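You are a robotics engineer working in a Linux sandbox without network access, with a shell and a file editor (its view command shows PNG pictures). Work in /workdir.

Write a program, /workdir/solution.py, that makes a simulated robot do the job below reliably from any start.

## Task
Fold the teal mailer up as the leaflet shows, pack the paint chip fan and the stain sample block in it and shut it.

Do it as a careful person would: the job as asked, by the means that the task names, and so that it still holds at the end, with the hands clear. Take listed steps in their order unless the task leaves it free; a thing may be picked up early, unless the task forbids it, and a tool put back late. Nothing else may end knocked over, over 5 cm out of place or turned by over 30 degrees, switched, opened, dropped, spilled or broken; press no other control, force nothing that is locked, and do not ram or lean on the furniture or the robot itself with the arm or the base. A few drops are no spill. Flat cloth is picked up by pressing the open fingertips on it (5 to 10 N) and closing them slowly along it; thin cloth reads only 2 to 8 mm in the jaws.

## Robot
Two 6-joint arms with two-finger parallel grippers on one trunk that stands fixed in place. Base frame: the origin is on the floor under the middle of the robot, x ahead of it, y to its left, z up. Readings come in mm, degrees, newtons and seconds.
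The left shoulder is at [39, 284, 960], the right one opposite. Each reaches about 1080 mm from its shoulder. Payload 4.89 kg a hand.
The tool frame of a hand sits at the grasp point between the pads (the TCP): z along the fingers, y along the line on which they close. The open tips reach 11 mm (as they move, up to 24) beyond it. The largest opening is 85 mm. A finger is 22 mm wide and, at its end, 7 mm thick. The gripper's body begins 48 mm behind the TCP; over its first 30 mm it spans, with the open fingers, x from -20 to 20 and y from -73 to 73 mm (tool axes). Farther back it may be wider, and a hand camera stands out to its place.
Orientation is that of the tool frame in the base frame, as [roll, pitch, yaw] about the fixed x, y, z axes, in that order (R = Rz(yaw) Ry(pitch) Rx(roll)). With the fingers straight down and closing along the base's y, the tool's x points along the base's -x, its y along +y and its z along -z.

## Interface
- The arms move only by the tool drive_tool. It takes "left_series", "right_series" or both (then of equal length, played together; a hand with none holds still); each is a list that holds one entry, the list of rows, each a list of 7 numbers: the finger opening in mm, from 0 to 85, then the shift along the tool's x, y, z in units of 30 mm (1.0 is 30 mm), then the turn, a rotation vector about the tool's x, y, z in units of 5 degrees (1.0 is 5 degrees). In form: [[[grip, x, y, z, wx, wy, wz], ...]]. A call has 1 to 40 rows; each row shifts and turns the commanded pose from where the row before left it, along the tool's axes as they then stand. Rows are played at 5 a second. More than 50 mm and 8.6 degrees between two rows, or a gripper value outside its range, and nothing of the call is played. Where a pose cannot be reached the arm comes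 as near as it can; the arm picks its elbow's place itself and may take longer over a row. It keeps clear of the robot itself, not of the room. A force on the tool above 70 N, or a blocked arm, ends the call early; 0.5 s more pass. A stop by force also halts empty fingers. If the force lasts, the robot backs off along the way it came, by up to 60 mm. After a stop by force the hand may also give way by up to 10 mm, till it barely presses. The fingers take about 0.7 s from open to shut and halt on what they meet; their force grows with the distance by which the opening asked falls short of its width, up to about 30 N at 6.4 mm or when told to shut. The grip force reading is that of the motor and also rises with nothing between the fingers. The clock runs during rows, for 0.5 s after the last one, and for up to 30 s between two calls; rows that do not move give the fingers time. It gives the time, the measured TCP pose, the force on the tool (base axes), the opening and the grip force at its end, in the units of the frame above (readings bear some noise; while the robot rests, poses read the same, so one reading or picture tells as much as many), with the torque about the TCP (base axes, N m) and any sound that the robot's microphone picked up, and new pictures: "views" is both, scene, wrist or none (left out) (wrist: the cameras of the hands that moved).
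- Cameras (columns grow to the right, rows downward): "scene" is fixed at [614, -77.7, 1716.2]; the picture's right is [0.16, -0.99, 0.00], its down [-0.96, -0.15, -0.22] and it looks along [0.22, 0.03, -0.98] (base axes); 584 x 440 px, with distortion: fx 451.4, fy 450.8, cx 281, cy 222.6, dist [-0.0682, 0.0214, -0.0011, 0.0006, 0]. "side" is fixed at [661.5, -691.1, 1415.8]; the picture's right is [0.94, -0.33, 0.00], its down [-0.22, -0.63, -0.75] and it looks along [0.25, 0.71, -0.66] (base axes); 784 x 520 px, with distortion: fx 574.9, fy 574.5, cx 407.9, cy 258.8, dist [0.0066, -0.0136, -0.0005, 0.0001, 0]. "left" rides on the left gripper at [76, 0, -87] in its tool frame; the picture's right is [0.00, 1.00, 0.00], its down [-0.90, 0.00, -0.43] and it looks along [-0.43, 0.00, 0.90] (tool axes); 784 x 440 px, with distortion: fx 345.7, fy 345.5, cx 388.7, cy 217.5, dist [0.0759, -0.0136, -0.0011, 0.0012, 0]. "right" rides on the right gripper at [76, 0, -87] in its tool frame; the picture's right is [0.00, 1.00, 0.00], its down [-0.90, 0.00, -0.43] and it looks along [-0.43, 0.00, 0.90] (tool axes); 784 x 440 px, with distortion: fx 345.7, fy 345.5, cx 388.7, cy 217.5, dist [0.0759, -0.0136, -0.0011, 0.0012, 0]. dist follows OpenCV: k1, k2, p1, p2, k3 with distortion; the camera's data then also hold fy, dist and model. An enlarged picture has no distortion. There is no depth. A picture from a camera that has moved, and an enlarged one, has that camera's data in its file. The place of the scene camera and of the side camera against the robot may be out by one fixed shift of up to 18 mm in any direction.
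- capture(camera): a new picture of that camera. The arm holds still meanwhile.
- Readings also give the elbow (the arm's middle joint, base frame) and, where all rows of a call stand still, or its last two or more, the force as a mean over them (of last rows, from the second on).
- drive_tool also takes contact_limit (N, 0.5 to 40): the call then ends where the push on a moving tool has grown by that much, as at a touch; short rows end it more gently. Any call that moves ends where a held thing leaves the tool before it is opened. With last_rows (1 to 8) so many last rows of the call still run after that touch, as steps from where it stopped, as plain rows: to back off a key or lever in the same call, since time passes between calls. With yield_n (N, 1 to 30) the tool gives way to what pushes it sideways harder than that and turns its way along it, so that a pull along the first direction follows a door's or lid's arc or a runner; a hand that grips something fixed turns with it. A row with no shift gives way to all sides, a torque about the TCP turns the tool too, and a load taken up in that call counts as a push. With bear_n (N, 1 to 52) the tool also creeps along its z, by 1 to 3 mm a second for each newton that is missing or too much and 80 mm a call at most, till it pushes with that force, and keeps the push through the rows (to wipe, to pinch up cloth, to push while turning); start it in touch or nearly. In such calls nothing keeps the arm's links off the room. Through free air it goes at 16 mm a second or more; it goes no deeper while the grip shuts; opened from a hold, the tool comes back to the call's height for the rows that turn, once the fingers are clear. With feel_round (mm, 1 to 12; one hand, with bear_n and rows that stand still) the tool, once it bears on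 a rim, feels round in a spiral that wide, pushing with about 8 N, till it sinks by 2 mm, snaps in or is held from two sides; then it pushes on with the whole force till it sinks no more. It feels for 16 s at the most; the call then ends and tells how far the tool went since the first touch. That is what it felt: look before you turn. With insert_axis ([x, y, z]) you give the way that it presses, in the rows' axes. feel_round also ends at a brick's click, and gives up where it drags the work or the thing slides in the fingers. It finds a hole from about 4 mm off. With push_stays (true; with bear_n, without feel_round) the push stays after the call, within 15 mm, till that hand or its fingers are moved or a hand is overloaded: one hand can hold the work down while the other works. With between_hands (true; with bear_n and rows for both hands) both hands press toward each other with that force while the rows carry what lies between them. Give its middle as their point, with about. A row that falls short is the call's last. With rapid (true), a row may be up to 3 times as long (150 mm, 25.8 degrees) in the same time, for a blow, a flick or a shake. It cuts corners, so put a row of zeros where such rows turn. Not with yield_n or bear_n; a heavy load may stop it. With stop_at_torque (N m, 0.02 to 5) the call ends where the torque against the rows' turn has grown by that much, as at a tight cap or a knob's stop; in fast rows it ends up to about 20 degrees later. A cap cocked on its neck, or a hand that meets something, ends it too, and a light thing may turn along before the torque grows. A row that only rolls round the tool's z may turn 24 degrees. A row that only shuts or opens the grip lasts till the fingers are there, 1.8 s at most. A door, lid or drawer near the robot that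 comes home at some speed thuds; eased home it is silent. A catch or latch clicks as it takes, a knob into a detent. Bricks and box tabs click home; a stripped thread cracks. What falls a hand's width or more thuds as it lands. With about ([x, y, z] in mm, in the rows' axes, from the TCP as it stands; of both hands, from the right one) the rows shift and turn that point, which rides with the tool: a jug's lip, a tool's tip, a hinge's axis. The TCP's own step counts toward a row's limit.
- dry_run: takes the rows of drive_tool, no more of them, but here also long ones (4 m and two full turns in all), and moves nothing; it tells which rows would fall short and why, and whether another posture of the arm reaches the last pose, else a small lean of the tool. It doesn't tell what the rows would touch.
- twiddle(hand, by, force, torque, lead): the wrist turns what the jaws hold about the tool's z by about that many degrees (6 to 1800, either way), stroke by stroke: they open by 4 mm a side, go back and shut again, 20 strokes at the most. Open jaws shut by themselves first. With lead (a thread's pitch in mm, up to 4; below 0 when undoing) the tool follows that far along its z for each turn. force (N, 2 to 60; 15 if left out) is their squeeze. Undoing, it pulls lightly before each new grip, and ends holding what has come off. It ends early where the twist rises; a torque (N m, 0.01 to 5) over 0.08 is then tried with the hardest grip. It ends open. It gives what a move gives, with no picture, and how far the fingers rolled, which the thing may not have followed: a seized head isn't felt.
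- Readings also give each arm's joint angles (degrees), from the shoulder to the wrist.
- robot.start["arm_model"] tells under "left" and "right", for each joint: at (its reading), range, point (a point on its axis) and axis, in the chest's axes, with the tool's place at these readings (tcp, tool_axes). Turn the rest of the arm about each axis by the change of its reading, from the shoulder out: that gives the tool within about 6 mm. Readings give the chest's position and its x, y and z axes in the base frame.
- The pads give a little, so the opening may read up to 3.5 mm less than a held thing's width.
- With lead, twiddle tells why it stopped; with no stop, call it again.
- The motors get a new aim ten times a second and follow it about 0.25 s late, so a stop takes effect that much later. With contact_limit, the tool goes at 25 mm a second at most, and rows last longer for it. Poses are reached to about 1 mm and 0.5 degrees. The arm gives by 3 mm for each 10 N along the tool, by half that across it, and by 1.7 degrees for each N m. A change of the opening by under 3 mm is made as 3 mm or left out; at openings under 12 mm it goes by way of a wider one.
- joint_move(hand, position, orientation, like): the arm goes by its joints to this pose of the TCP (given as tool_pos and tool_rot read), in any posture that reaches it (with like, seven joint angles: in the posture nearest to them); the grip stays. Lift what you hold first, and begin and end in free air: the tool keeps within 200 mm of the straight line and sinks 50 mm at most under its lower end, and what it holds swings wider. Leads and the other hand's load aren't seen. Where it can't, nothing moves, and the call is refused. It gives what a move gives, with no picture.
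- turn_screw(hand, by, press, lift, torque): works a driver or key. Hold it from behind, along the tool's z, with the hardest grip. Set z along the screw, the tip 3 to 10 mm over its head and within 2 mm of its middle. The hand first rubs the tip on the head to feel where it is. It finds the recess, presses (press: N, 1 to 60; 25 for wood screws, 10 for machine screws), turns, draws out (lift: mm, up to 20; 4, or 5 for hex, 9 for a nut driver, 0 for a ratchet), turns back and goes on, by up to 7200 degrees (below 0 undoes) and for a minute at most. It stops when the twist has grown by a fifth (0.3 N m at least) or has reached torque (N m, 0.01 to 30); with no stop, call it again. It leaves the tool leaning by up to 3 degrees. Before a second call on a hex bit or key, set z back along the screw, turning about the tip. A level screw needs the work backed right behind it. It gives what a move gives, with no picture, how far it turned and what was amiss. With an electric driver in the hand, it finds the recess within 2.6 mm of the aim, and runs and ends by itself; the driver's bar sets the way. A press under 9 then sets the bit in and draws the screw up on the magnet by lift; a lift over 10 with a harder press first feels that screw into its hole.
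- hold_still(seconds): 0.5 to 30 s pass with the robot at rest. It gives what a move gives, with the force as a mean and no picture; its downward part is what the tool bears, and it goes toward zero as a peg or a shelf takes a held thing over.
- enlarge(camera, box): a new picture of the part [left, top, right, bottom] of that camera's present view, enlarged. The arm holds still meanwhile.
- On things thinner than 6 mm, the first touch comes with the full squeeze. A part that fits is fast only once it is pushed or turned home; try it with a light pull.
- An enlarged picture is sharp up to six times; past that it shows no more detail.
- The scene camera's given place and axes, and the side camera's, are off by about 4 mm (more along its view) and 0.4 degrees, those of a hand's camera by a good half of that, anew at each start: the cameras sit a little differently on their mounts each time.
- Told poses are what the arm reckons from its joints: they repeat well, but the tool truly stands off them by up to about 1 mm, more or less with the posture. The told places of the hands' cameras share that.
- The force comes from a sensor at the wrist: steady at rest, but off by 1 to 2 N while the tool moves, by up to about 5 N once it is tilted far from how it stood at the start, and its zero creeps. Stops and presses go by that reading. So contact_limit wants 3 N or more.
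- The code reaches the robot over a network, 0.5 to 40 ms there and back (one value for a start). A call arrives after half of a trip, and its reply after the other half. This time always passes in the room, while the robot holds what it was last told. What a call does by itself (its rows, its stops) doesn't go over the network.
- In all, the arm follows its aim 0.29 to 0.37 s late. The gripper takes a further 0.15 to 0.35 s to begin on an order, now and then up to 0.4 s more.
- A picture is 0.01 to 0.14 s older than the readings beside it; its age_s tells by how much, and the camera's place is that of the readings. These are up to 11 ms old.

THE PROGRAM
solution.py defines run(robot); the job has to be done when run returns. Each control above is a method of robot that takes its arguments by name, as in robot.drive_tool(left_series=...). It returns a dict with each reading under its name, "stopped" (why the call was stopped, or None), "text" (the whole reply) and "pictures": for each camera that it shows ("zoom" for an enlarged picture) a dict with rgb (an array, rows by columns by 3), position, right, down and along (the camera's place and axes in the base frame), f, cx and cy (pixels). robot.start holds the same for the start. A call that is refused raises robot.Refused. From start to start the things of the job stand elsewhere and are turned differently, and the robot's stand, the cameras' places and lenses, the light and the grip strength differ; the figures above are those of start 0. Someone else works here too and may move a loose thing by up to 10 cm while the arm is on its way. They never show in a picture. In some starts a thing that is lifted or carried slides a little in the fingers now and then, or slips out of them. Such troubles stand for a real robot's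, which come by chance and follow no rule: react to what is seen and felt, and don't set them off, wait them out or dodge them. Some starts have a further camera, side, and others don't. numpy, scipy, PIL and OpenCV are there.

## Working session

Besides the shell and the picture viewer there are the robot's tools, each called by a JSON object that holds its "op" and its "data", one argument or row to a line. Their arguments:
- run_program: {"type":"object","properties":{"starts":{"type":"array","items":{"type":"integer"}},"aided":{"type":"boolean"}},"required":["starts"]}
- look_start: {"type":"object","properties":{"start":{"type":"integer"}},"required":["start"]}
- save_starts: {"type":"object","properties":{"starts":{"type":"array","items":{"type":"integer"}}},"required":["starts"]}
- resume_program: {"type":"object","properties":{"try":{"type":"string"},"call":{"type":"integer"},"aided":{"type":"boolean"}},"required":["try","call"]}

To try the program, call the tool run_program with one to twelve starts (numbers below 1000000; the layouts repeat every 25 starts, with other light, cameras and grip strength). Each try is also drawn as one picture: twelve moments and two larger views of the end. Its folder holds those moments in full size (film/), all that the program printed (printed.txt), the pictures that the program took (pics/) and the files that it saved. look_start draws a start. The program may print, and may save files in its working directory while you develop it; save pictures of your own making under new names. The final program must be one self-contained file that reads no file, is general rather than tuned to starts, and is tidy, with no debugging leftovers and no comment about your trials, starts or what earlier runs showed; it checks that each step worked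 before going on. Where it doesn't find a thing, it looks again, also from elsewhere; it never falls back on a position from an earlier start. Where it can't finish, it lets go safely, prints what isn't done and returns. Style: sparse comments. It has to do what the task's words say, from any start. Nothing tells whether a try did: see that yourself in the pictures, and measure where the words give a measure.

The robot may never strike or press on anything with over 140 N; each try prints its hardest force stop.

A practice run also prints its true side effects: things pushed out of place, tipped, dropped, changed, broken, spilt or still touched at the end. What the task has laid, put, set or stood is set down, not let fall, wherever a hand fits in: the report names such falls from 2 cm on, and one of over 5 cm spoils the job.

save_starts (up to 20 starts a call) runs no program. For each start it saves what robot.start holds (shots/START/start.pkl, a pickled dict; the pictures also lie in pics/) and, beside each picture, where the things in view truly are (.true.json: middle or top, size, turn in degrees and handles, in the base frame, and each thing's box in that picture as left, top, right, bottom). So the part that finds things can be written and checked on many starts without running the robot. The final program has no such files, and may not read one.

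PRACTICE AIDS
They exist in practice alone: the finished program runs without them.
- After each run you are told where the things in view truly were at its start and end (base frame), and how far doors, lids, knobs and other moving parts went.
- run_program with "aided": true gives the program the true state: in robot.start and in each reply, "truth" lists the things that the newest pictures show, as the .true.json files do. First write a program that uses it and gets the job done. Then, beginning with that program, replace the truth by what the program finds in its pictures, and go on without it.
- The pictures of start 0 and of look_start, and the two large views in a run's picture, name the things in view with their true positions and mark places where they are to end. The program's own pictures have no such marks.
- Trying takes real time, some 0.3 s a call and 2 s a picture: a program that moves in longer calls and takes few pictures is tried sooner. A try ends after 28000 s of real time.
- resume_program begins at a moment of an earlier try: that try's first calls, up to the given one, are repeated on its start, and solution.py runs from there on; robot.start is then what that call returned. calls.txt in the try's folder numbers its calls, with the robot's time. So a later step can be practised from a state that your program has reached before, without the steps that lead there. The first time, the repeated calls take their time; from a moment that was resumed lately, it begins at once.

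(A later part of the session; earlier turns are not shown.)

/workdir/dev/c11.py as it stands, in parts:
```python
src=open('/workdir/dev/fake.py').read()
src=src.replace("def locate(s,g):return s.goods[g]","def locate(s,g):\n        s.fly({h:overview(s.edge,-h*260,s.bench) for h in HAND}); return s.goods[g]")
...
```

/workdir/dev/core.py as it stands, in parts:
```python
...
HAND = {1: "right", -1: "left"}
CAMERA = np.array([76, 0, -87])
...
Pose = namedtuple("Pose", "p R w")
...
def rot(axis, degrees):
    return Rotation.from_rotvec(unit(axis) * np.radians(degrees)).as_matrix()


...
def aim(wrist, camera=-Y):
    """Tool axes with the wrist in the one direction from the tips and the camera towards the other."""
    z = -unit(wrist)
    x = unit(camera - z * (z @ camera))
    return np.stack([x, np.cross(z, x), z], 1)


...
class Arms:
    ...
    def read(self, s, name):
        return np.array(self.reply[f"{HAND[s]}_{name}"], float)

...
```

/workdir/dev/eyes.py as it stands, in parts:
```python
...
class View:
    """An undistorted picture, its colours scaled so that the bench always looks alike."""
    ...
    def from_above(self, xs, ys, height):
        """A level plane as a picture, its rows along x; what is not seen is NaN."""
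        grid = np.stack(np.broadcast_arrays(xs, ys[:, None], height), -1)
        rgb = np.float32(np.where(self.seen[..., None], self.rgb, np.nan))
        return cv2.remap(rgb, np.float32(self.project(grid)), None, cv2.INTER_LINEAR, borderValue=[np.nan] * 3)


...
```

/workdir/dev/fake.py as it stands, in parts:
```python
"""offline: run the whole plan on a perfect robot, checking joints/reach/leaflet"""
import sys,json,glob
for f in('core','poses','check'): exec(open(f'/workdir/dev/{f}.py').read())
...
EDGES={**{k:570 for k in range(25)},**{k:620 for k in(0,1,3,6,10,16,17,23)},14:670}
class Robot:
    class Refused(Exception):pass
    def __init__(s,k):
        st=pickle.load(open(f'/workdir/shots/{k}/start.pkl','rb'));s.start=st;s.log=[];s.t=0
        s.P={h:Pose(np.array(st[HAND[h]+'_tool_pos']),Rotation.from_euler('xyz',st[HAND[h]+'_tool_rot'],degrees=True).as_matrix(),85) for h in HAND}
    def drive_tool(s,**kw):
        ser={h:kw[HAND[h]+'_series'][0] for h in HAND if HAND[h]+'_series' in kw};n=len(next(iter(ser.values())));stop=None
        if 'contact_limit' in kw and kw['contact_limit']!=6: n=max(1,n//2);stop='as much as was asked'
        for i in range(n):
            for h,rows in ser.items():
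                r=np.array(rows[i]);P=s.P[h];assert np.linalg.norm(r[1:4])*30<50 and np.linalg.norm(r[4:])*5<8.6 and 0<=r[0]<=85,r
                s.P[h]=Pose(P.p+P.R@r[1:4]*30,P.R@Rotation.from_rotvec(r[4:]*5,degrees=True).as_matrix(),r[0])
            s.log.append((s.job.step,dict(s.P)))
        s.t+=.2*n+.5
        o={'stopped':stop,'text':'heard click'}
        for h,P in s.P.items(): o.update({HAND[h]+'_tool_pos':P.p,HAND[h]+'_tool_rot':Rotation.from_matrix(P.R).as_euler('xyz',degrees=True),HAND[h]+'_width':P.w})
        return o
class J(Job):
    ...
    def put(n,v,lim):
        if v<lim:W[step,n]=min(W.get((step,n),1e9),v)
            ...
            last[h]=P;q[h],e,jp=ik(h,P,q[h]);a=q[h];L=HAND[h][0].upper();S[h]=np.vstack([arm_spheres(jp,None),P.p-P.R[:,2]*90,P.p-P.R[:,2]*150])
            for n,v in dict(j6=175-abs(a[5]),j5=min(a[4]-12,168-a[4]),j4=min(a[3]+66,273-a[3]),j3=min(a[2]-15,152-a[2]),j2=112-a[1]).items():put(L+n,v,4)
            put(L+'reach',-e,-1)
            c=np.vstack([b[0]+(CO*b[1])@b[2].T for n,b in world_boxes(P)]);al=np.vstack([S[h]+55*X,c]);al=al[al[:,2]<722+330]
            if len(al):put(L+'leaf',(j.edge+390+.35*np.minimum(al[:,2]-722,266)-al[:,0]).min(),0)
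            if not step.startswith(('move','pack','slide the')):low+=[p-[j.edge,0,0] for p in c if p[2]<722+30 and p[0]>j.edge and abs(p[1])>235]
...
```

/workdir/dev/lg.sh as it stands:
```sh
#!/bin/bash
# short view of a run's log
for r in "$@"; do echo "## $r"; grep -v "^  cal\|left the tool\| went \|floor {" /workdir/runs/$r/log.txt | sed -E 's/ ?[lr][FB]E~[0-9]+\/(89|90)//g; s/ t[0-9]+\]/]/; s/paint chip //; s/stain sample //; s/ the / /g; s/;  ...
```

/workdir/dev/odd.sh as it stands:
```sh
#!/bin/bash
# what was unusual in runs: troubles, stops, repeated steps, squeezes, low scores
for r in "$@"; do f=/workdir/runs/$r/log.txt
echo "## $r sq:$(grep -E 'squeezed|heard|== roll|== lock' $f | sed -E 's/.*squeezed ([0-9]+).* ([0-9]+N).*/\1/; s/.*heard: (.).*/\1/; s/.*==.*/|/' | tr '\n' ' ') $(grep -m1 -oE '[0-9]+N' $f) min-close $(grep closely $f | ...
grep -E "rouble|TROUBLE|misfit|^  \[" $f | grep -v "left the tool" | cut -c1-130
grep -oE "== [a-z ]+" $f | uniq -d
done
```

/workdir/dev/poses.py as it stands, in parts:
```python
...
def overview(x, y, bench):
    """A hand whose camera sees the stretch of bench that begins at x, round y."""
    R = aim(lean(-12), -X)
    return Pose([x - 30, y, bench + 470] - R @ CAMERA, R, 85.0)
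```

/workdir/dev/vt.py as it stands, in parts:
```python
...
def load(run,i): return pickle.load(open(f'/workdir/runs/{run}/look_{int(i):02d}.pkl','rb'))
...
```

{"op": "run_program", "data": {
  "starts": [10,11,12,13,16,17],
  "aided": true
}}

```text
start 10: the program ran to its end; ended at 816 s after 288 calls; force stops 0; side effects: none; picture: runs/057_start10/film.png
truly, at the start (base frame, mm): teal mailer middle [774.0, 62.0, 723.0], turned -134.0 degrees; paint chip fan middle [819.0, 309.0, 731.0], turned -158.0 degrees; teal mailer inside top [777.0, 60.0, 725.0], turned -134.0 degrees; stain sample block middle [723.0, -354.0, 731.0], turned -129.0 degrees; teal mailer right inner wall middle [639.0, -77.0, 723.0], turned to -0.0 degrees (shut 90.0, open 0.0); teal mailer right wall top middle [663.0, -52.0, 723.0], turned to -0.0 degrees (shut 90.0, open 0.0); teal mailer front wall middle [715.0, 120.0, 723.0], turned to 0.0 degrees (shut 90.0, open 0.0); teal mailer right outer wall middle [687.0, -27.0, 723.0], turned to -0.0 degrees (shut 90.0, open 0.0); teal mailer left front ear middle [794.0, 200.0, 723.0], turned to -0.0 degrees (shut 90.0, open 0.0); teal mailer right front ear middle [637.0, 38.0, 723.0], turned to -0.0 degrees (shut 90.0, open 0.0); teal mailer right back ear middle [754.0, -75.0, 723.0], turned to 0.0 degrees (shut 90.0, open 0.0); teal mailer right lid wing middle [819.0, -128.0, 723.0], turned to 0.0 degrees (shut 90.0, open 0.0)
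truly, at the end (base frame, mm): teal mailer middle [701.0, 0.0, 723.0], turned -92.0 degrees; paint chip fan middle [697.0, -1.0, 734.0], turned -93.0 degrees; stain sample block middle [697.0, 0.0, 751.0], turned -92.0 degrees; teal mailer left wall top middle [704.0, 90.0, 786.0], turned to 93.6 degrees (shut 90.0, open 0.0); teal mailer right wall top middle [698.0, -91.0, 786.0], turned to 92.9 degrees (shut 90.0, open 0.0); teal mailer left outer wall middle [704.0, 93.0, 755.0], turned to 89.6 degrees (shut 90.0, open 0.0); teal mailer left front ear middle [675.0, 91.0, 754.0], turned to 89.4 degrees (shut 90.0, open 0.0); teal mailer left lid wing middle [705.0, 82.0, 761.0], turned to 89.0 degrees (shut 90.0, open 0.0); teal mailer left inner wall middle [704.0, 86.0, 755.0], turned to 85.8 degrees (shut 90.0, open 0.0); teal mailer right outer wall middle [698.0, -94.0, 755.0], turned to 89.6 degrees (shut 90.0, open 0.0); teal mailer left back ear middle [732.0, 89.0, 753.0], turned to 89.5 degrees (shut 90.0, open 0.0); teal mailer right lid wing middle [700.0, -83.0, 761.0], turned to 89.0 degrees (shut 90.0, open 0.0); teal mailer right inner wall middle [699.0, -87.0, 756.0], turned to 86.4 degrees (shut 90.0, open 0.0); teal mailer right back ear middle [727.0, -91.0, 753.0], turned to 89.5 degrees (shut 90.0, open 0.0); teal mailer lid middle [702.0, 0.0, 784.0], turned to 91.5 degrees (shut 90.0, open 0.0); teal mailer front wall middle [649.0, 1.0, 755.0], turned to 89.3 degrees (shut 90.0, open 0.0)
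truly, parts that move: teal mailer right inner wall turns from 90 (shut) to 0 (open) degrees: -0 at the start, -0.7 to 106.7 on the way, 86.4 at the end; teal mailer right wall top turns from 90 (shut) to 0 (open) degrees: -0 at the start, -0.8 to 98.7 on the way, 92.9 at the end; teal mailer front wall turns from 90 (shut) to 0 (open) degrees: 0 at the start, 0 to 129 on the way, 89.3 at the end; teal mailer right outer wall turns from 90 (shut) to 0 (open) degrees: -0 at the start, -0.7 to 90.4 on the way, 89.6 at the end; teal mailer left front ear turns from 90 (shut) to 0 (open) degrees: -0 at the start, -0 to 168.7 on the way, 89.4 at the end; teal mailer right front ear turns from 90 (shut) to 0 (open) degrees: -0 at the start, -0 to 129 on the way, 89.4 at the end; teal mailer right back ear turns from 90 (shut) to 0 (open) degrees: 0 at the start, -12.7 to 127 on the way, 89.5 at the end; teal mailer right lid wing turns from 90 (shut) to 0 (open) degrees: 0 at the start, 0 to 171.8 on the way, 89 at the end
DONE

start 11: the program ran to its end; ended at 698 s after 255 calls; force stops 0; side effects: none; picture: runs/057_start11/film.png
truly, at the start (base frame, mm): teal mailer middle [692.0, -45.0, 723.0], turned -89.0 degrees; paint chip fan middle [717.0, 329.0, 731.0], turned 6.0 degrees; teal mailer inside top [696.0, -45.0, 725.0], turned -89.0 degrees; stain sample block middle [860.0, -325.0, 731.0], turned 24.0 degrees; teal mailer left inner wall middle [690.0, 149.0, 723.0], turned to -0.0 degrees (shut 90.0, open 0.0); teal mailer left wall top middle [690.0, 115.0, 723.0], turned to -0.0 degrees (shut 90.0, open 0.0); teal mailer left outer wall middle [691.0, 80.0, 723.0], turned to -0.0 degrees (shut 90.0, open 0.0); teal mailer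 left front ear middle [609.0, 67.0, 723.0], turned to -0.0 degrees (shut 90.0, open 0.0); teal mailer left back ear middle [772.0, 69.0, 723.0], turned to 0.0 degrees (shut 90.0, open 0.0); teal mailer right inner wall middle [695.0, -238.0, 723.0], turned to -0.0 degrees (shut 90.0, open 0.0); teal mailer right wall top middle [695.0, -204.0, 723.0], turned to -0.0 degrees (shut 90.0, open 0.0); teal mailer left lid wing middle [855.0, 63.0, 723.0], turned to 0.0 degrees (shut 90.0, open 0.0); teal mailer right outer wall middle [694.0, -170.0, 723.0], turned to -0.0 degrees (shut 90.0, open 0.0); teal mailer front wall middle [610.0, -46.0, 723.0], turned to 0.0 degrees (shut 90.0, open 0.0); teal mailer right front ear middle [612.0, -158.0, 723.0], turned to -0.0 degrees (shut 90.0, open 0.0); teal mailer back wall middle [776.0, -43.0, 723.0], turned to -0.0 degrees (shut 90.0, open 0.0)
truly, at the end (base frame, mm): teal mailer middle [670.0, -2.0, 723.0], turned -92.0 degrees; paint chip fan middle [666.0, -2.0, 734.0], turned 88.0 degrees; teal mailer inside top [674.0, -2.0, 725.0], turned -92.0 degrees; stain sample block middle [666.0, -1.0, 751.0], turned 89.0 degrees; teal mailer left wall top middle [673.0, 88.0, 786.0], turned to 93.3 degrees (shut 90.0, open 0.0); teal mailer right wall top middle [668.0, -92.0, 786.0], turned to 93.1 degrees (shut 90.0, open 0.0); teal mailer left outer wall middle [673.0, 92.0, 755.0], turned to 89.6 degrees (shut 90.0, open 0.0); teal mailer left front ear middle [644.0, 89.0, 754.0], turned to 89.4 degrees (shut 90.0, open 0.0); teal mailer left lid wing middle [674.0, 80.0, 761.0], turned to 89.0 degrees (shut 90.0, open 0.0); teal mailer left inner wall middle [673.0, 84.0, 755.0], turned to 86.0 degrees (shut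 90.0, open 0.0); teal mailer right outer wall middle [668.0, -95.0, 755.0], turned to 89.6 degrees (shut 90.0, open 0.0); teal mailer left back ear middle [701.0, 87.0, 753.0], turned to 89.5 degrees (shut 90.0, open 0.0); teal mailer right lid wing middle [670.0, -84.0, 761.0], turned to 89.0 degrees (shut 90.0, open 0.0); teal mailer right front ear middle [639.0, -91.0, 754.0], turned to 89.4 degrees (shut 90.0, open 0.0); teal mailer right inner wall middle [668.0, -88.0, 755.0], turned to 86.3 degrees (shut 90.0, open 0.0); teal mailer right back ear middle [696.0, -93.0, 753.0], turned to 89.5 degrees (shut 90.0, open 0.0)
truly, parts that move: teal mailer left inner wall turns from 90 (shut) to 0 (open) degrees: -0 at the start, -1.1 to 107.9 on the way, 86 at the end; teal mailer left wall top turns from 90 (shut) to 0 (open) degrees: -0 at the start, -1.1 to 99.5 on the way, 93.3 at the end; teal mailer left outer wall turns from 90 (shut) to 0 (open) degrees: -0 at the start, -0.9 to 90.4 on the way, 89.6 at the end; teal mailer left front ear turns from 90 (shut) to 0 (open) degrees: -0 at the start, -0 to 167.1 on the way, 89.4 at the end; teal mailer left back ear turns from 90 (shut) to 0 (open) degrees: 0 at the start, -11.4 to 171.6 on the way, 89.5 at the end; teal mailer right inner wall turns from 90 (shut) to 0 (open) degrees: -0 at the start, -1.2 to 100.9 on the way, 86.3 at the end; teal mailer right wall top turns from 90 (shut) to 0 (open) degrees: -0 at the start, -1.1 to 98.4 on the way, 93.1 at the end; teal mailer left lid wing turns from 90 (shut) to 0 (open) degrees: 0 at the start, 0 to 170.7 on the way, 89 at the end
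DONE

start 12: the program ran to its end; ended at 17 s after 11 calls; force stops 0; side effects: none; picture: runs/057_start12/film.png
truly, at the start (base frame, mm): teal mailer middle [711.0, 101.0, 723.0], turned -55.0 degrees; paint chip fan middle [657.0, 430.0, 731.0], turned 172.0 degrees; teal mailer inside top [714.0, 103.0, 725.0], turned -55.0 degrees; stain sample block middle [826.0, -190.0, 731.0], turned 38.0 degrees; teal mailer left inner wall middle [600.0, 260.0, 723.0], turned to -0.0 degrees (shut 90.0, open 0.0); teal mailer left wall top middle [619.0, 232.0, 723.0], turned to -0.0 degrees (shut 90.0, open 0.0); teal mailer left outer wall middle [639.0, 204.0, 723.0], turned to -0.0 degrees (shut 90.0, open 0.0); teal mailer left back ear middle [713.0, 240.0, 723.0], turned to 0.0 degrees (shut 90.0, open 0.0); teal mailer left front ear middle [579.0, 147.0, 723.0], turned to -0.0 degrees (shut 90.0, open 0.0); teal mailer left lid wing middle [786.0, 281.0, 723.0], turned to 0.0 degrees (shut 90.0, open 0.0); teal mailer right front ear middle [708.0, -38.0, 723.0], turned to -0.0 degrees (shut 90.0, open 0.0); teal mailer front wall middle [643.0, 54.0, 723.0], turned to 0.0 degrees (shut 90.0, open 0.0); teal mailer back wall middle [779.0, 148.0, 723.0], turned to -0.0 degrees (shut 90.0, open 0.0); teal mailer right outer wall middle [782.0, -2.0, 723.0], turned to -0.0 degrees (shut 90.0, open 0.0); teal mailer right wall top middle [802.0, -30.0, 723.0], turned to -0.0 degrees (shut 90.0, open 0.0); teal mailer right inner wall middle [821.0, -58.0, 723.0], turned to -0.0 degrees (shut 90.0, open 0.0)
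truly, at the end (base frame, mm): teal mailer middle [711.0, 101.0, 723.0], turned -55.0 degrees; paint chip fan middle [657.0, 430.0, 731.0], turned 172.0 degrees; teal mailer inside top [714.0, 103.0, 725.0], turned -55.0 degrees; stain sample block middle [826.0, -190.0, 731.0], turned 38.0 degrees; teal mailer left inner wall middle [600.0, 260.0, 723.0], turned to -0.0 degrees (shut 90.0, open 0.0)
truly, parts that move: teal mailer left inner wall turns from 90 (shut) to 0 (open) degrees: -0 at the start, -0 to -0 on the way, -0 at the end; teal mailer left wall top turns from 90 (shut) to 0 (open) degrees: -0 at the start, -0 to -0 on the way, -0 at the end; teal mailer left outer wall turns from 90 (shut) to 0 (open) degrees: -0 at the start, -0 to -0 on the way, -0 at the end; teal mailer left back ear turns from 90 (shut) to 0 (open) degrees: 0 at the start, 0 to 0 on the way, 0 at the end; teal mailer left front ear turns from 90 (shut) to 0 (open) degrees: -0 at the start, -0 to -0 on the way, -0 at the end; teal mailer left lid wing turns from 90 (shut) to 0 (open) degrees: 0 at the start, 0 to 0 on the way, 0 at the end; teal mailer right front ear turns from 90 (shut) to 0 (open) degrees: -0 at the start, -0 to -0 on the way, -0 at the end; teal mailer front wall turns from 90 (shut) to 0 (open) degrees: 0 at the start, 0 to 0 on the way, 0 at the end
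TROUBLE find the mailer stopped in row 10 (right hand): the arm was blocked (forearm on something outside); the commanded pose is now the measured one

start 13: the program ran to its end; ended at 698 s after 254 calls; force stops 0; side effects: none; picture: runs/057_start13/film.png
truly, at the start (base frame, mm): teal mailer middle [760.0, 0.0, 723.0], turned -101.0 degrees; paint chip fan middle [800.0, 293.0, 731.0], turned -37.0 degrees; teal mailer inside top [764.0, -1.0, 725.0], turned -101.0 degrees; stain sample block middle [787.0, -381.0, 731.0], turned 10.0 degrees; teal mailer left inner wall middle [798.0, 190.0, 723.0], turned to -0.0 degrees (shut 90.0, open 0.0); teal mailer left wall top middle [791.0, 157.0, 723.0], turned to -0.0 degrees (shut 90.0, open 0.0); teal mailer left front ear middle [702.0, 126.0, 723.0], turned to -0.0 degrees (shut 90.0, open 0.0); teal mailer left outer wall middle [784.0, 122.0, 723.0], turned to -0.0 degrees (shut 90.0, open 0.0); teal mailer left back ear middle [862.0, 94.0, 723.0], turned to 0.0 degrees (shut 90.0, open 0.0); teal mailer front wall middle [679.0, 16.0, 723.0], turned to 0.0 degrees (shut 90.0, open 0.0); teal mailer left lid wing middle [942.0, 71.0, 723.0], turned to 0.0 degrees (shut 90.0, open 0.0); teal mailer back wall middle [842.0, -17.0, 723.0], turned to -0.0 degrees (shut 90.0, open 0.0)
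truly, at the end (base frame, mm): teal mailer middle [669.0, 0.0, 723.0], turned -93.0 degrees; paint chip fan middle [666.0, 1.0, 734.0], turned -93.0 degrees; teal mailer inside top [673.0, -1.0, 725.0], turned -93.0 degrees; stain sample block middle [665.0, 1.0, 751.0], turned 88.0 degrees; teal mailer left wall top middle [673.0, 90.0, 786.0], turned to 93.2 degrees (shut 90.0, open 0.0); teal mailer right wall top middle [665.0, -91.0, 786.0], turned to 93.0 degrees (shut 90.0, open 0.0); teal mailer left outer wall middle [673.0, 93.0, 755.0], turned to 89.6 degrees (shut 90.0, open 0.0); teal mailer left front ear middle [644.0, 91.0, 754.0], turned to 89.4 degrees (shut 90.0, open 0.0); teal mailer left lid wing middle [674.0, 82.0, 761.0], turned to 89.0 degrees (shut 90.0, open 0.0); teal mailer left inner wall middle [673.0, 86.0, 755.0], turned to 86.1 degrees (shut 90.0, open 0.0); teal mailer right outer wall middle [665.0, -94.0, 755.0], turned to 89.6 degrees (shut 90.0, open 0.0); teal mailer left back ear middle [701.0, 88.0, 753.0], turned to 89.5 degrees (shut 90.0, open 0.0); teal mailer right lid wing middle [667.0, -83.0, 761.0], turned to 89.0 degrees (shut 90.0, open 0.0); teal mailer right front ear middle [636.0, -89.0, 754.0], turned to 89.4 degrees (shut 90.0, open 0.0); teal mailer right inner wall middle [665.0, -87.0, 755.0], turned to 86.4 degrees (shut 90.0, open 0.0); teal mailer right back ear middle [693.0, -92.0, 753.0], turned to 89.5 degrees (shut 90.0, open 0.0)
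truly, parts that move: teal mailer left inner wall turns from 90 (shut) to 0 (open) degrees: -0 at the start, -0.7 to 106.4 on the way, 86.1 at the end; teal mailer left wall top turns from 90 (shut) to 0 (open) degrees: -0 at the start, -0.6 to 99.3 on the way, 93.2 at the end; teal mailer left front ear turns from 90 (shut) to 0 (open) degrees: -0 at the start, -0 to 169.6 on the way, 89.4 at the end; teal mailer left outer wall turns from 90 (shut) to 0 (open) degrees: -0 at the start, -0 to 90.4 on the way, 89.6 at the end; teal mailer left back ear turns from 90 (shut) to 0 (open) degrees: 0 at the start, -8.8 to 170.6 on the way, 89.5 at the end; teal mailer front wall turns from 90 (shut) to 0 (open) degrees: 0 at the start, 0 to 128.7 on the way, 89.2 at the end; teal mailer left lid wing turns from 90 (shut) to 0 (open) degrees: 0 at the start, 0 to 170.4 on the way, 89 at the end; teal mailer back wall turns from 90 (shut) to 0 (open) degrees: -0 at the start, -0 to 139.9 on the way, 91.1 at the end
DONE

start 16: the program ran to its end; ended at 732 s after 274 calls; force stops 0; side effects: none; picture: runs/057_start16/film.png
truly, at the start (base frame, mm): teal mailer middle [762.0, 54.0, 723.0], turned -121.0 degrees; paint chip fan middle [877.0, 365.0, 731.0], turned 127.0 degrees; teal mailer inside top [765.0, 52.0, 725.0], turned -121.0 degrees; stain sample block middle [759.0, -284.0, 731.0], turned -60.0 degrees; teal mailer right inner wall middle [663.0, -113.0, 723.0], turned to -0.0 degrees (shut 90.0, open 0.0); teal mailer right wall top middle [680.0, -84.0, 723.0], turned to -0.0 degrees (shut 90.0, open 0.0); teal mailer right outer wall middle [698.0, -54.0, 723.0], turned to -0.0 degrees (shut 90.0, open 0.0); teal mailer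 right back ear middle [774.0, -84.0, 723.0], turned to 0.0 degrees (shut 90.0, open 0.0); teal mailer right lid wing middle [849.0, -120.0, 723.0], turned to 0.0 degrees (shut 90.0, open 0.0); teal mailer left front ear middle [749.0, 192.0, 723.0], turned to -0.0 degrees (shut 90.0, open 0.0); teal mailer right front ear middle [634.0, -1.0, 723.0], turned to -0.0 degrees (shut 90.0, open 0.0); teal mailer left inner wall middle [860.0, 221.0, 723.0], turned to -0.0 degrees (shut 90.0, open 0.0); teal mailer front wall middle [690.0, 96.0, 723.0], turned to 0.0 degrees (shut 90.0, open 0.0); teal mailer left wall top middle [843.0, 192.0, 723.0], turned to -0.0 degrees (shut 90.0, open 0.0); teal mailer left outer wall middle [825.0, 162.0, 723.0], turned to -0.0 degrees (shut 90.0, open 0.0); teal mailer back wall middle [833.0, 12.0, 723.0], turned to -0.0 degrees (shut 90.0, open 0.0)
truly, at the end (base frame, mm): teal mailer middle [700.0, 0.0, 723.0], turned -92.0 degrees; paint chip fan middle [696.0, 0.0, 734.0], turned 87.0 degrees; teal mailer left wall top middle [703.0, 91.0, 786.0], turned to 93.5 degrees (shut 90.0, open 0.0); teal mailer right wall top middle [696.0, -90.0, 786.0], turned to 92.8 degrees (shut 90.0, open 0.0); teal mailer left outer wall middle [703.0, 94.0, 755.0], turned to 89.6 degrees (shut 90.0, open 0.0); teal mailer left front ear middle [674.0, 92.0, 754.0], turned to 89.4 degrees (shut 90.0, open 0.0); teal mailer left lid wing middle [704.0, 83.0, 761.0], turned to 89.0 degrees (shut 90.0, open 0.0); teal mailer left inner wall middle [703.0, 87.0, 755.0], turned to 85.8 degrees (shut 90.0, open 0.0); teal mailer left back ear middle [731.0, 89.0, 753.0], turned to 89.5 degrees (shut 90.0, open 0.0); teal mailer right outer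 wall middle [696.0, -93.0, 755.0], turned to 89.6 degrees (shut 90.0, open 0.0); teal mailer right lid wing middle [698.0, -82.0, 761.0], turned to 89.0 degrees (shut 90.0, open 0.0); teal mailer right front ear middle [667.0, -88.0, 754.0], turned to 89.4 degrees (shut 90.0, open 0.0); teal mailer right inner wall middle [696.0, -86.0, 756.0], turned to 86.6 degrees (shut 90.0, open 0.0); teal mailer right back ear middle [724.0, -91.0, 753.0], turned to 89.5 degrees (shut 90.0, open 0.0); teal mailer lid middle [700.0, 0.0, 784.0], turned to 91.5 degrees (shut 90.0, open 0.0); teal mailer front wall middle [648.0, 3.0, 755.0], turned to 89.3 degrees (shut 90.0, open 0.0)
truly, parts that move: teal mailer right inner wall turns from 90 (shut) to 0 (open) degrees: -0 at the start, -1.2 to 109.1 on the way, 86.6 at the end; teal mailer right wall top turns from 90 (shut) to 0 (open) degrees: -0 at the start, -1.1 to 98.2 on the way, 92.8 at the end; teal mailer right outer wall turns from 90 (shut) to 0 (open) degrees: -0 at the start, -0.7 to 90.4 on the way, 89.6 at the end; teal mailer right back ear turns from 90 (shut) to 0 (open) degrees: 0 at the start, -11.6 to 126.1 on the way, 89.5 at the end; teal mailer right lid wing turns from 90 (shut) to 0 (open) degrees: 0 at the start, 0 to 172 on the way, 89 at the end; teal mailer left front ear turns from 90 (shut) to 0 (open) degrees: -0 at the start, -0 to 166.3 on the way, 89.4 at the end; teal mailer right front ear turns from 90 (shut) to 0 (open) degrees: -0 at the start, -0 to 128.4 on the way, 89.4 at the end; teal mailer left inner wall turns from 90 (shut) to 0 (open) degrees: -0 at the start, -1.3 to 101.7 on the way, 85.8 at the end
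DONE

start 17: the program ran to its end; ended at 740 s after 279 calls; force stops 0; side effects: none; picture: runs/057_start17/film.png
truly, at the start (base frame, mm): teal mailer middle [769.0, -117.0, 723.0], turned -54.0 degrees; paint chip fan middle [762.0, 299.0, 731.0], turned -127.0 degrees; teal mailer inside top [772.0, -115.0, 725.0], turned -54.0 degrees; stain sample block middle [724.0, -379.0, 731.0], turned -77.0 degrees; teal mailer left inner wall middle [654.0, 39.0, 723.0], turned to -0.0 degrees (shut 90.0, open 0.0); teal mailer left wall top middle [674.0, 12.0, 723.0], turned to -0.0 degrees (shut 90.0, open 0.0); teal mailer left outer wall middle [695.0, -17.0, 723.0], turned to -0.0 degrees (shut 90.0, open 0.0); teal mailer left back ear middle [768.0, 21.0, 723.0], turned to 0.0 degrees (shut 90.0, open 0.0); teal mailer left lid wing middle [839.0, 64.0, 723.0], turned to 0.0 degrees (shut 90.0, open 0.0); teal mailer front wall middle [702.0, -166.0, 723.0], turned to 0.0 degrees (shut 90.0, open 0.0); teal mailer right front ear middle [769.0, -256.0, 723.0], turned to -0.0 degrees (shut 90.0, open 0.0); teal mailer left front ear middle [636.0, -75.0, 723.0], turned to -0.0 degrees (shut 90.0, open 0.0); teal mailer back wall middle [836.0, -68.0, 723.0], turned to -0.0 degrees (shut 90.0, open 0.0); teal mailer right outer wall middle [842.0, -218.0, 723.0], turned to -0.0 degrees (shut 90.0, open 0.0); teal mailer lid middle [901.0, -20.0, 723.0], turned to -0.0 degrees (shut 90.0, open 0.0); teal mailer right wall top middle [863.0, -247.0, 723.0], turned to -0.0 degrees (shut 90.0, open 0.0)
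truly, at the end (base frame, mm): teal mailer middle [705.0, -3.0, 723.0], turned -90.0 degrees; paint chip fan middle [702.0, 0.0, 734.0], turned -90.0 degrees; teal mailer inside top [709.0, -3.0, 725.0], turned -90.0 degrees; stain sample block middle [700.0, -2.0, 751.0], turned -90.0 degrees; teal mailer left wall top middle [706.0, 87.0, 786.0], turned to 93.4 degrees (shut 90.0, open 0.0); teal mailer right wall top middle [705.0, -93.0, 786.0], turned to 92.3 degrees (shut 90.0, open 0.0); teal mailer left outer wall middle [706.0, 91.0, 755.0], turned to 89.6 degrees (shut 90.0, open 0.0); teal mailer left front ear middle [677.0, 88.0, 754.0], turned to 89.4 degrees (shut 90.0, open 0.0); teal mailer left lid wing middle [708.0, 80.0, 761.0], turned to 89.0 degrees (shut 90.0, open 0.0); teal mailer left inner wall middle [706.0, 84.0, 755.0], turned to 86.0 degrees (shut 90.0, open 0.0); teal mailer right outer wall middle [705.0, -96.0, 755.0], turned to 89.6 degrees (shut 90.0, open 0.0); teal mailer left back ear middle [734.0, 87.0, 753.0], turned to 89.5 degrees (shut 90.0, open 0.0); teal mailer right front ear middle [675.0, -93.0, 754.0], turned to 89.4 degrees (shut 90.0, open 0.0); teal mailer right lid wing middle [706.0, -85.0, 761.0], turned to 89.0 degrees (shut 90.0, open 0.0); teal mailer right inner wall middle [705.0, -89.0, 756.0], turned to 87.0 degrees (shut 90.0, open 0.0); teal mailer right back ear middle [733.0, -93.0, 753.0], turned to 89.5 degrees (shut 90.0, open 0.0)
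truly, parts that move: teal mailer left inner wall turns from 90 (shut) to 0 (open) degrees: -0 at the start, -0.8 to 110.6 on the way, 86 at the end; teal mailer left wall top turns from 90 (shut) to 0 (open) degrees: -0 at the start, -0.9 to 99.4 on the way, 93.4 at the end; teal mailer left outer wall turns from 90 (shut) to 0 (open) degrees: -0 at the start, -0.5 to 90.4 on the way, 89.6 at the end; teal mailer left back ear turns from 90 (shut) to 0 (open) degrees: 0 at the start, -6.6 to 170.1 on the way, 89.5 at the end; teal mailer left lid wing turns from 90 (shut) to 0 (open) degrees: 0 at the start, 0 to 171.8 on the way, 89 at the end; teal mailer front wall turns from 90 (shut) to 0 (open) degrees: 0 at the start, 0 to 128.6 on the way, 89.3 at the end; teal mailer right front ear turns from 90 (shut) to 0 (open) degrees: -0 at the start, -0 to 123.5 on the way, 89.4 at the end; teal mailer left front ear turns from 90 (shut) to 0 (open) degrees: -0 at the start, -0 to 169.4 on the way, 89.4 at the end
DONE
```

```bash
cd /workdir; dev/odd.sh 057_start{10,11,12,13,16,17}
```

```text
## 057_start10 sq:31 17 c | 27 17 c |  21N min-close  0.60 tray  0.48  0.69 
[255 t701] trouble found nothing under the fingers|r[0 3 8]|l[-1  2 21]|[-1  1] 0 
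== shut the lid 
## 057_start11 sq:19 c | 16 c |  26N min-close  0.62 tray  0.48  0.68 
## 057_start12 sq:  min-close  tray 
  [11] stopped in row 10 (right hand): the arm was blocked (forearm on someth
TROUBLE find the mailer stopped in row 10 (right hand): the arm was blocked (forearm on something outside); the commanded pose is 
## 057_start13 sq:16 c | 33 c |  26N min-close  0.60 tray  0.49  0.69 
## 057_start16 sq:18 21 c | 24 c |  27N min-close  0.66 tray  0.51  0.68 
## 057_start17 sq:16 c 21 | 26 18 18 c |  31N min-close  0.60 tray  0.52  0.69 
```

```bash
cd /workdir; cat runs/057_start12/log.txt | cut -c1-250; cat runs/057_start12/calls.txt; ls runs/057_start12/film; dev/lg.sh 057_start10 | tail -14
```

```text
  cal z -1.4 err [0.6 0.7] {'left': array([ 0.6, -2. ,  4.2,  0.1,  0.1, -0.2]), 'right': array([ 2.2,  0.3,  4.3, -0.1, -0.1, -0.1])}
[7 t11] survey bench -1.4 edge 570.5|[-1 -1] -0 
[10 t14] locate paint chip fan 0.24 err [1. 2.] 0
  [11] stopped in row 10 (right hand): the arm was blocked (forearm on someth
TROUBLE find the mailer stopped in row 10 (right hand): the arm was blocked (forearm on something outside); the commanded pose is now the measured one
1 0.1 s capture
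2 5.2 s drive_tool
3 5.3 s capture
4 5.4 s capture
5 11.0 s drive_tool
6 11.0 s capture
7 11.1 s capture
8 14.0 s drive_tool
9 14.1 s capture
10 14.2 s capture
11 16.9 s drive_tool
00_0s.png
01_0s.png
02_0s.png
03_0s.png
04_5s.png
05_5s.png
06_11s.png
07_11s.png
08_17s.png
09_17s.png
10_17s.png
11_17s.png
[241] lid|l[-1 -1 21]|[ 0 -1] -1 L=64 T=58
[247] == lower lid (off [ 1 -2] -2)|[-1  1] 0 T=58
[252] ridge|r[ 3 -6  4]|l[-1  2 21]|[-1  1] 0 L=54 T=111
[253] entered|r[ 2 -4  4]|l[-1  2 21]|[-1  1] 0 L=65 T=107
[255] trouble found nothing under fingers|r[0 3 8]|l[-1  2 21]|[-1  1] 0 
[262] == shut lid (off [0 0] 0)|[-1  1] 0 
[267] ridge|l[-1  1 21]|[-1  0] 0 
[268] entered|l[-1  2 22]|[-1  0] 0 
[270] pressed|l[-1  1 22]|[-1  0] 0 
[275] == shut lid (off [ 0 -1] -0)|[-1  0] 0 
[280] ridge|l[-1  1 22]|[-1  0] 0 
[281] entered|l[-1  1 22]|[-1  0] 0 
[283] pressed|l[-1  2 22]|[-1  0] 0 
[288] == shut lid (off [0 0] 0)|[-1  1] -0 
```

View /workdir/runs/057_start12/film.png

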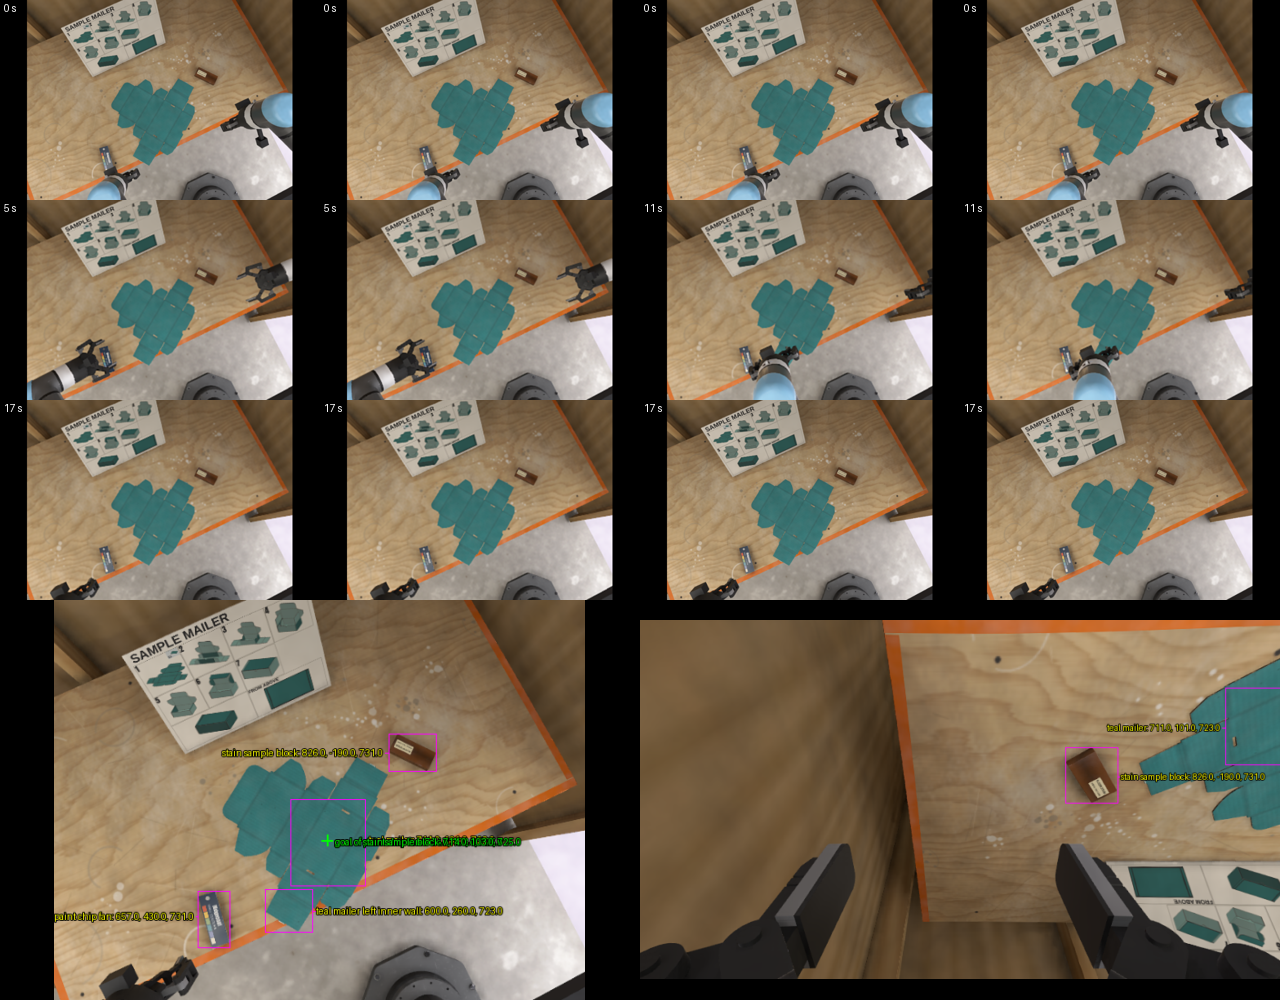

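```bash
cd /workdir; sed -n 1,60p dev/check.py | cut -c1-220 | grep -nE "def |AM=" ; cat > dev/ends.py <<'E'
import pickle,sys
for f in('core','eyes'): exec(open(f'/workdir/dev/{f}.py').read())
EDGES={**{k:570 for k in range(25)},**{k:620 for k in(0,1,3,6,10,16,17,23)},14:670}
o=[]
for k in range(25):
    st=pickle.load(open(f'/workdir/shots/{k}/start.pkl','rb')); r=[]
    for sg in(-1,1):
        m=[]
        for c,p in st['pictures'].items():
            v=View(c,p,np.zeros(6)); ys=sg*np.arange(400,950,1.0)
            R,G,B=v.from_above(np.arange(EDGES[k]+40,EDGES[k]+500,5.0),ys,721.8).transpose(2,1,0)
            t=(R>90)&(G<0.72*R)&(B<0.5*R)
            m+=[ys[row].mean() for row in t if 8<row.sum()<26 and np.ptp(ys[row])<30]
        r.append(round(np.median(m)+sg*12) if len(m)>10 else None)
    o.append(f'{k}:{r}')
print(' '.join(o))
E
python3 dev/ends.py
```

```text
4:AM=pickle.load(open('/workdir/shots/13/start.pkl','rb'))['arm_model']
5:def obox(c,h,R=np.eye(3)): return (np.array(c,float),np.array(h,float),R)
6:def link(a,b,hx,ht):
9:def hand_boxes(w):
17:def sdf(b,P):
21:def world_boxes(P): return [(n,(P.p+P.R@b[0],b[1],P.R@b[2])) for n,b in hand_boxes(P.w)]
22:def fk(s,q):
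29:def ik(s,P,q):
36:def arm_spheres(pts,ax1):
39:def samples(o):
44:def nm(k): return k if isinstance(k,str) else k[0]+'+-'[k[1]<0]
46:    def __init__(s,place,edge): s.place=place;s.edge=edge;s.angles={};s.q={k:[AM[HAND[k]]['at'][i] for i in(0,1,3,4,5,6)] for k in HAND};s.shots=[];s.pre=(np.eye(3),np.zeros(3))
47:    def one(s,poses,angles):
51:        def put(k,v): out[k]=min(out.get(k,1e9),v)
0:[None, 600] 1:[-700, 706] 2:[-685, 694] 3:[-655, 752] 4:[-652, 752] 5:[-605, 804] 6:[-703, 698] 7:[-690, 700] 8:[-750, 642] 9:[-651, 744] 10:[-699, 700] 11:[-704, 695] 12:[-554, None] 13:[-843, 552] 14:[-701, 701] 15:[-656, 750] 16:[-599, 800] 17:[-705, 698] 18:[-652, 746] 19:[-654, 752] 20:[-650, 750] 21:[-700, 692] 22:[-594, 805] 23:[-687, 708] 24:[-680, 680]
```

```bash
cd /workdir && sed -n 22,38p dev/check.py | cut -c1-200; python3 - <<'E'
s=open('/workdir/dev/fake.py').read()
s=s.replace("HAND[h]+'_width':P.w})","HAND[h]+'_width':P.w,HAND[h]+'_grasp_force':0})")
s=s.replace("            put(L+'reach',-e,-1)\n","            put(L+'reach',-e,-1)\n            put(L+'out',OUT-max((-h*S[h][:,1]).max(),(-h*np.array(jp)[2:,1]).max()),0)\n")
s=s.replace("class Robot:","OUT=int(os.environ.get('OUT',500))\nclass Robot:").replace("import sys,","import os,sys,").replace("152-a[2]","158-a[2]")
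open('/workdir/dev/fake.py','w').write(s)
E
python3 dev/fake.py 12 5 2>&1 | tail -2 | cut -c1-1500
```

```text
def fk(s,q):
    m=AM[HAND[s]];R=np.eye(3);t=np.zeros(3);pts=[];ax=[]
    for i in(0,1,3,4,5,6):
        p=np.array(m['point'][i]);a=np.array(m['axis'][i]);pts.append(R@p+t);ax.append(R@a)
        r=cv2.Rodrigues(unit(a)*np.radians(q[len(pts)-1]-m['at'][i]))[0];t=t+R@(p-r@p);R=R@r
    o=np.array([0,0,960.])
    return R@m['tcp']+t+o,R@np.array(m['tool_axes']).T,np.array(pts)+o,np.array(ax)
def ik(s,P,q):
    q=np.array(q,float)
    for it in range(40):
        p,R,pts,ax=fk(s,q);e=np.r_[P.p-p,200*Rotation.from_matrix(P.R@R.T).as_rotvec()]
        if np.linalg.norm(e)<.3:break
        J=np.vstack([np.cross(ax,p-pts).T,200*ax.T]);d=np.degrees(J.T@np.linalg.solve(J@J.T+25*np.eye(6),e));q+=d*min(1,15/abs(d).max())
    return q,np.linalg.norm(e),pts
def arm_spheres(pts,ax1):
    el,w1,w2,w3=pts[2],pts[3],pts[4],pts[5]
    return np.array([a+(b-a)*f for a,b in((el,w1),(w1,w2),(w2,w3)) for f in np.linspace(0,1,8)])
12 t614 [84, 33] low [142. 242. 751.] find the maile:Lout -136, find the maile:Rout -23, ov0,260:Rout -23, ov0,260:Lout -136, ov-20,480:Rout -61, ov-20,480:Lout -60, ov110,300:Rout -61, ov110,300:Lout -60, ov110,480:Rout -71, ov110,480:Lout -71, slide the blan:Rout -73, slide the blan:Lout -73, fold the back :Rout -73, fold the back :Lout -73, fold the front:Lout -73, fold the front:Rout -73, turn the maile:Rout -73, turn the maile:Lout -73, turn the right:Lout -70, turn the right:Rout -70, roll the right:Lout -70, roll the right:Rout -70, turn the left :Rout -70, turn the left :Lout -70, roll the left :Rout -70, roll the left :Lout -70, slide the tray:Lout -77, slide the tray:Rout -77, pack the paint:Rout -77, pack the paint:Lout -77, pack the stain:Rout -77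, pack the stain:Lout -77, fold the right:Lout -77, fold the right:Rout -77, fold the left :Rout -77, fold the left :Lout -77, fold the tuck :Lout -77, fold the tuck :Rout -77, lower the lid:Lout -77, lower the lid:Rout -77, shut the lid:Lout -77, shut the lid:Rout -77
5 t663 [17, 0, ('p', 250, 430, 33), ('s', 210, -330, 54)] low [142. 242. 751.] find the maile:Lout -149, ov0,260:Lout -149, ov-20,480:Rout -61, ov-20,480:Lout -60, ov110,300:Rout -61, ov110,300:Lout -60, ov110,480:Rout -71, ov110,480:Lout -71, move the paint:Rout -71, move the paint:Lout -149, move the stain:Lout -149, slide the blan:Lout -149, slide the blan:Rout -73, fold the back :Lout -73, fold the back :Rout -73, fold the front:Rout -73, fold the front:Lout -73, turn the maile:Lout -73, turn the maile:Rout -73, turn the right:Lout -70, turn the right:Rout -70, roll the right:Lout -70, roll the right:Rout -70, turn the left :Rout -70, turn the left :Lout -70, roll the left :Rout -70, roll the left :Lout -70, slide the tray:Lout -77, slide the tray:Rout -77, pack the paint:Rout -77, pack the paint:Lout -78, pack the stain:Rout -77, pack the stain:Lout -77, fold the right:Lout -77, fold the right:Rout -77, fold the left :Rout -77, fold the left :Lout -77, fold the tuck :Lout -77, fold the tuck :Rout -77, lower the lid:Lout -77, lower the lid:Rout -77, shut the lid:Lout -77, shut the lid:Rout -77
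```

```bash
cd /workdir && cat > dev/c12.py <<'E'
import pickle
for f in('core','poses','check'): exec(open(f'/workdir/dev/{f}.py').read())
def vp(s,t,dx,dy,h=385,tw=0):
    eye=np.array([t[0]-dx,t[1]-s*dy,t[2]+h]); R=aim(eye-t-Z*35,Z+X*tw)@rot(Y,15); return Pose(eye-R@CAMERA,R,85.)
def out(s,P):
    q=[AM[HAND[s]]['at'][i] for i in(0,1,3,4,5,6)]; q,e,jp=ik(s,P,q); return int((-s*jp[2:,1]).max()),int(-s*P.p[1]),int(e),jp
for xt in(586,700,860):
  for dx in(30,100,170):
    print(xt,dx,[out(1,vp(1,np.array([xt,0,722.]),dx,dy))[:2] for dy in(320,290,260,230)],[out(1,vp(1,np.array([xt,0,722.]),dx,dy,440))[:2] for dy in(290,260)])
print(out(1,overview(550,-480,722))[3].round())
print(out(1,vp(1,np.array([586,0,722.]),30,320))[3].round())
E
python3 dev/c12.py
```

```text
586 30 [(569, 287), (544, 262), (520, 238), (495, 215)] [(542, 270), (517, 246)]
586 100 [(546, 286), (522, 261), (500, 236), (478, 212)] [(521, 269), (499, 244)]
586 170 [(510, 285), (488, 259), (471, 234), (456, 208)] [(488, 266), (471, 240)]
700 30 [(578, 287), (553, 262), (527, 238), (501, 215)] [(551, 270), (525, 246)]
700 100 [(561, 286), (537, 261), (513, 236), (487, 212)] [(536, 269), (511, 244)]
700 170 [(538, 285), (516, 259), (494, 234), (471, 208)] [(515, 266), (493, 240)]
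860 30 [(587, 287), (560, 262), (533, 238), (506, 215)] [(558, 270), (531, 246)]
860 100 [(575, 286), (549, 261), (522, 236), (494, 212)] [(547, 269), (520, 244)]
860 170 [(559, 285), (534, 259), (507, 234), (479, 208)] [(532, 266), (506, 240)]
[[  60. -420.  960.]
 [ 112. -292.  960.]
 [  63. -414. 1385.]
 [ 423. -561. 1340.]
 [ 471. -443. 1340.]
 [ 583. -480. 1262.]]
[[  60. -420.  960.]
 [ 117. -294.  960.]
 [ 105. -433. 1382.]
 [ 406. -570. 1172.]
 [ 459. -454. 1172.]
 [ 548. -407. 1072.]]
```

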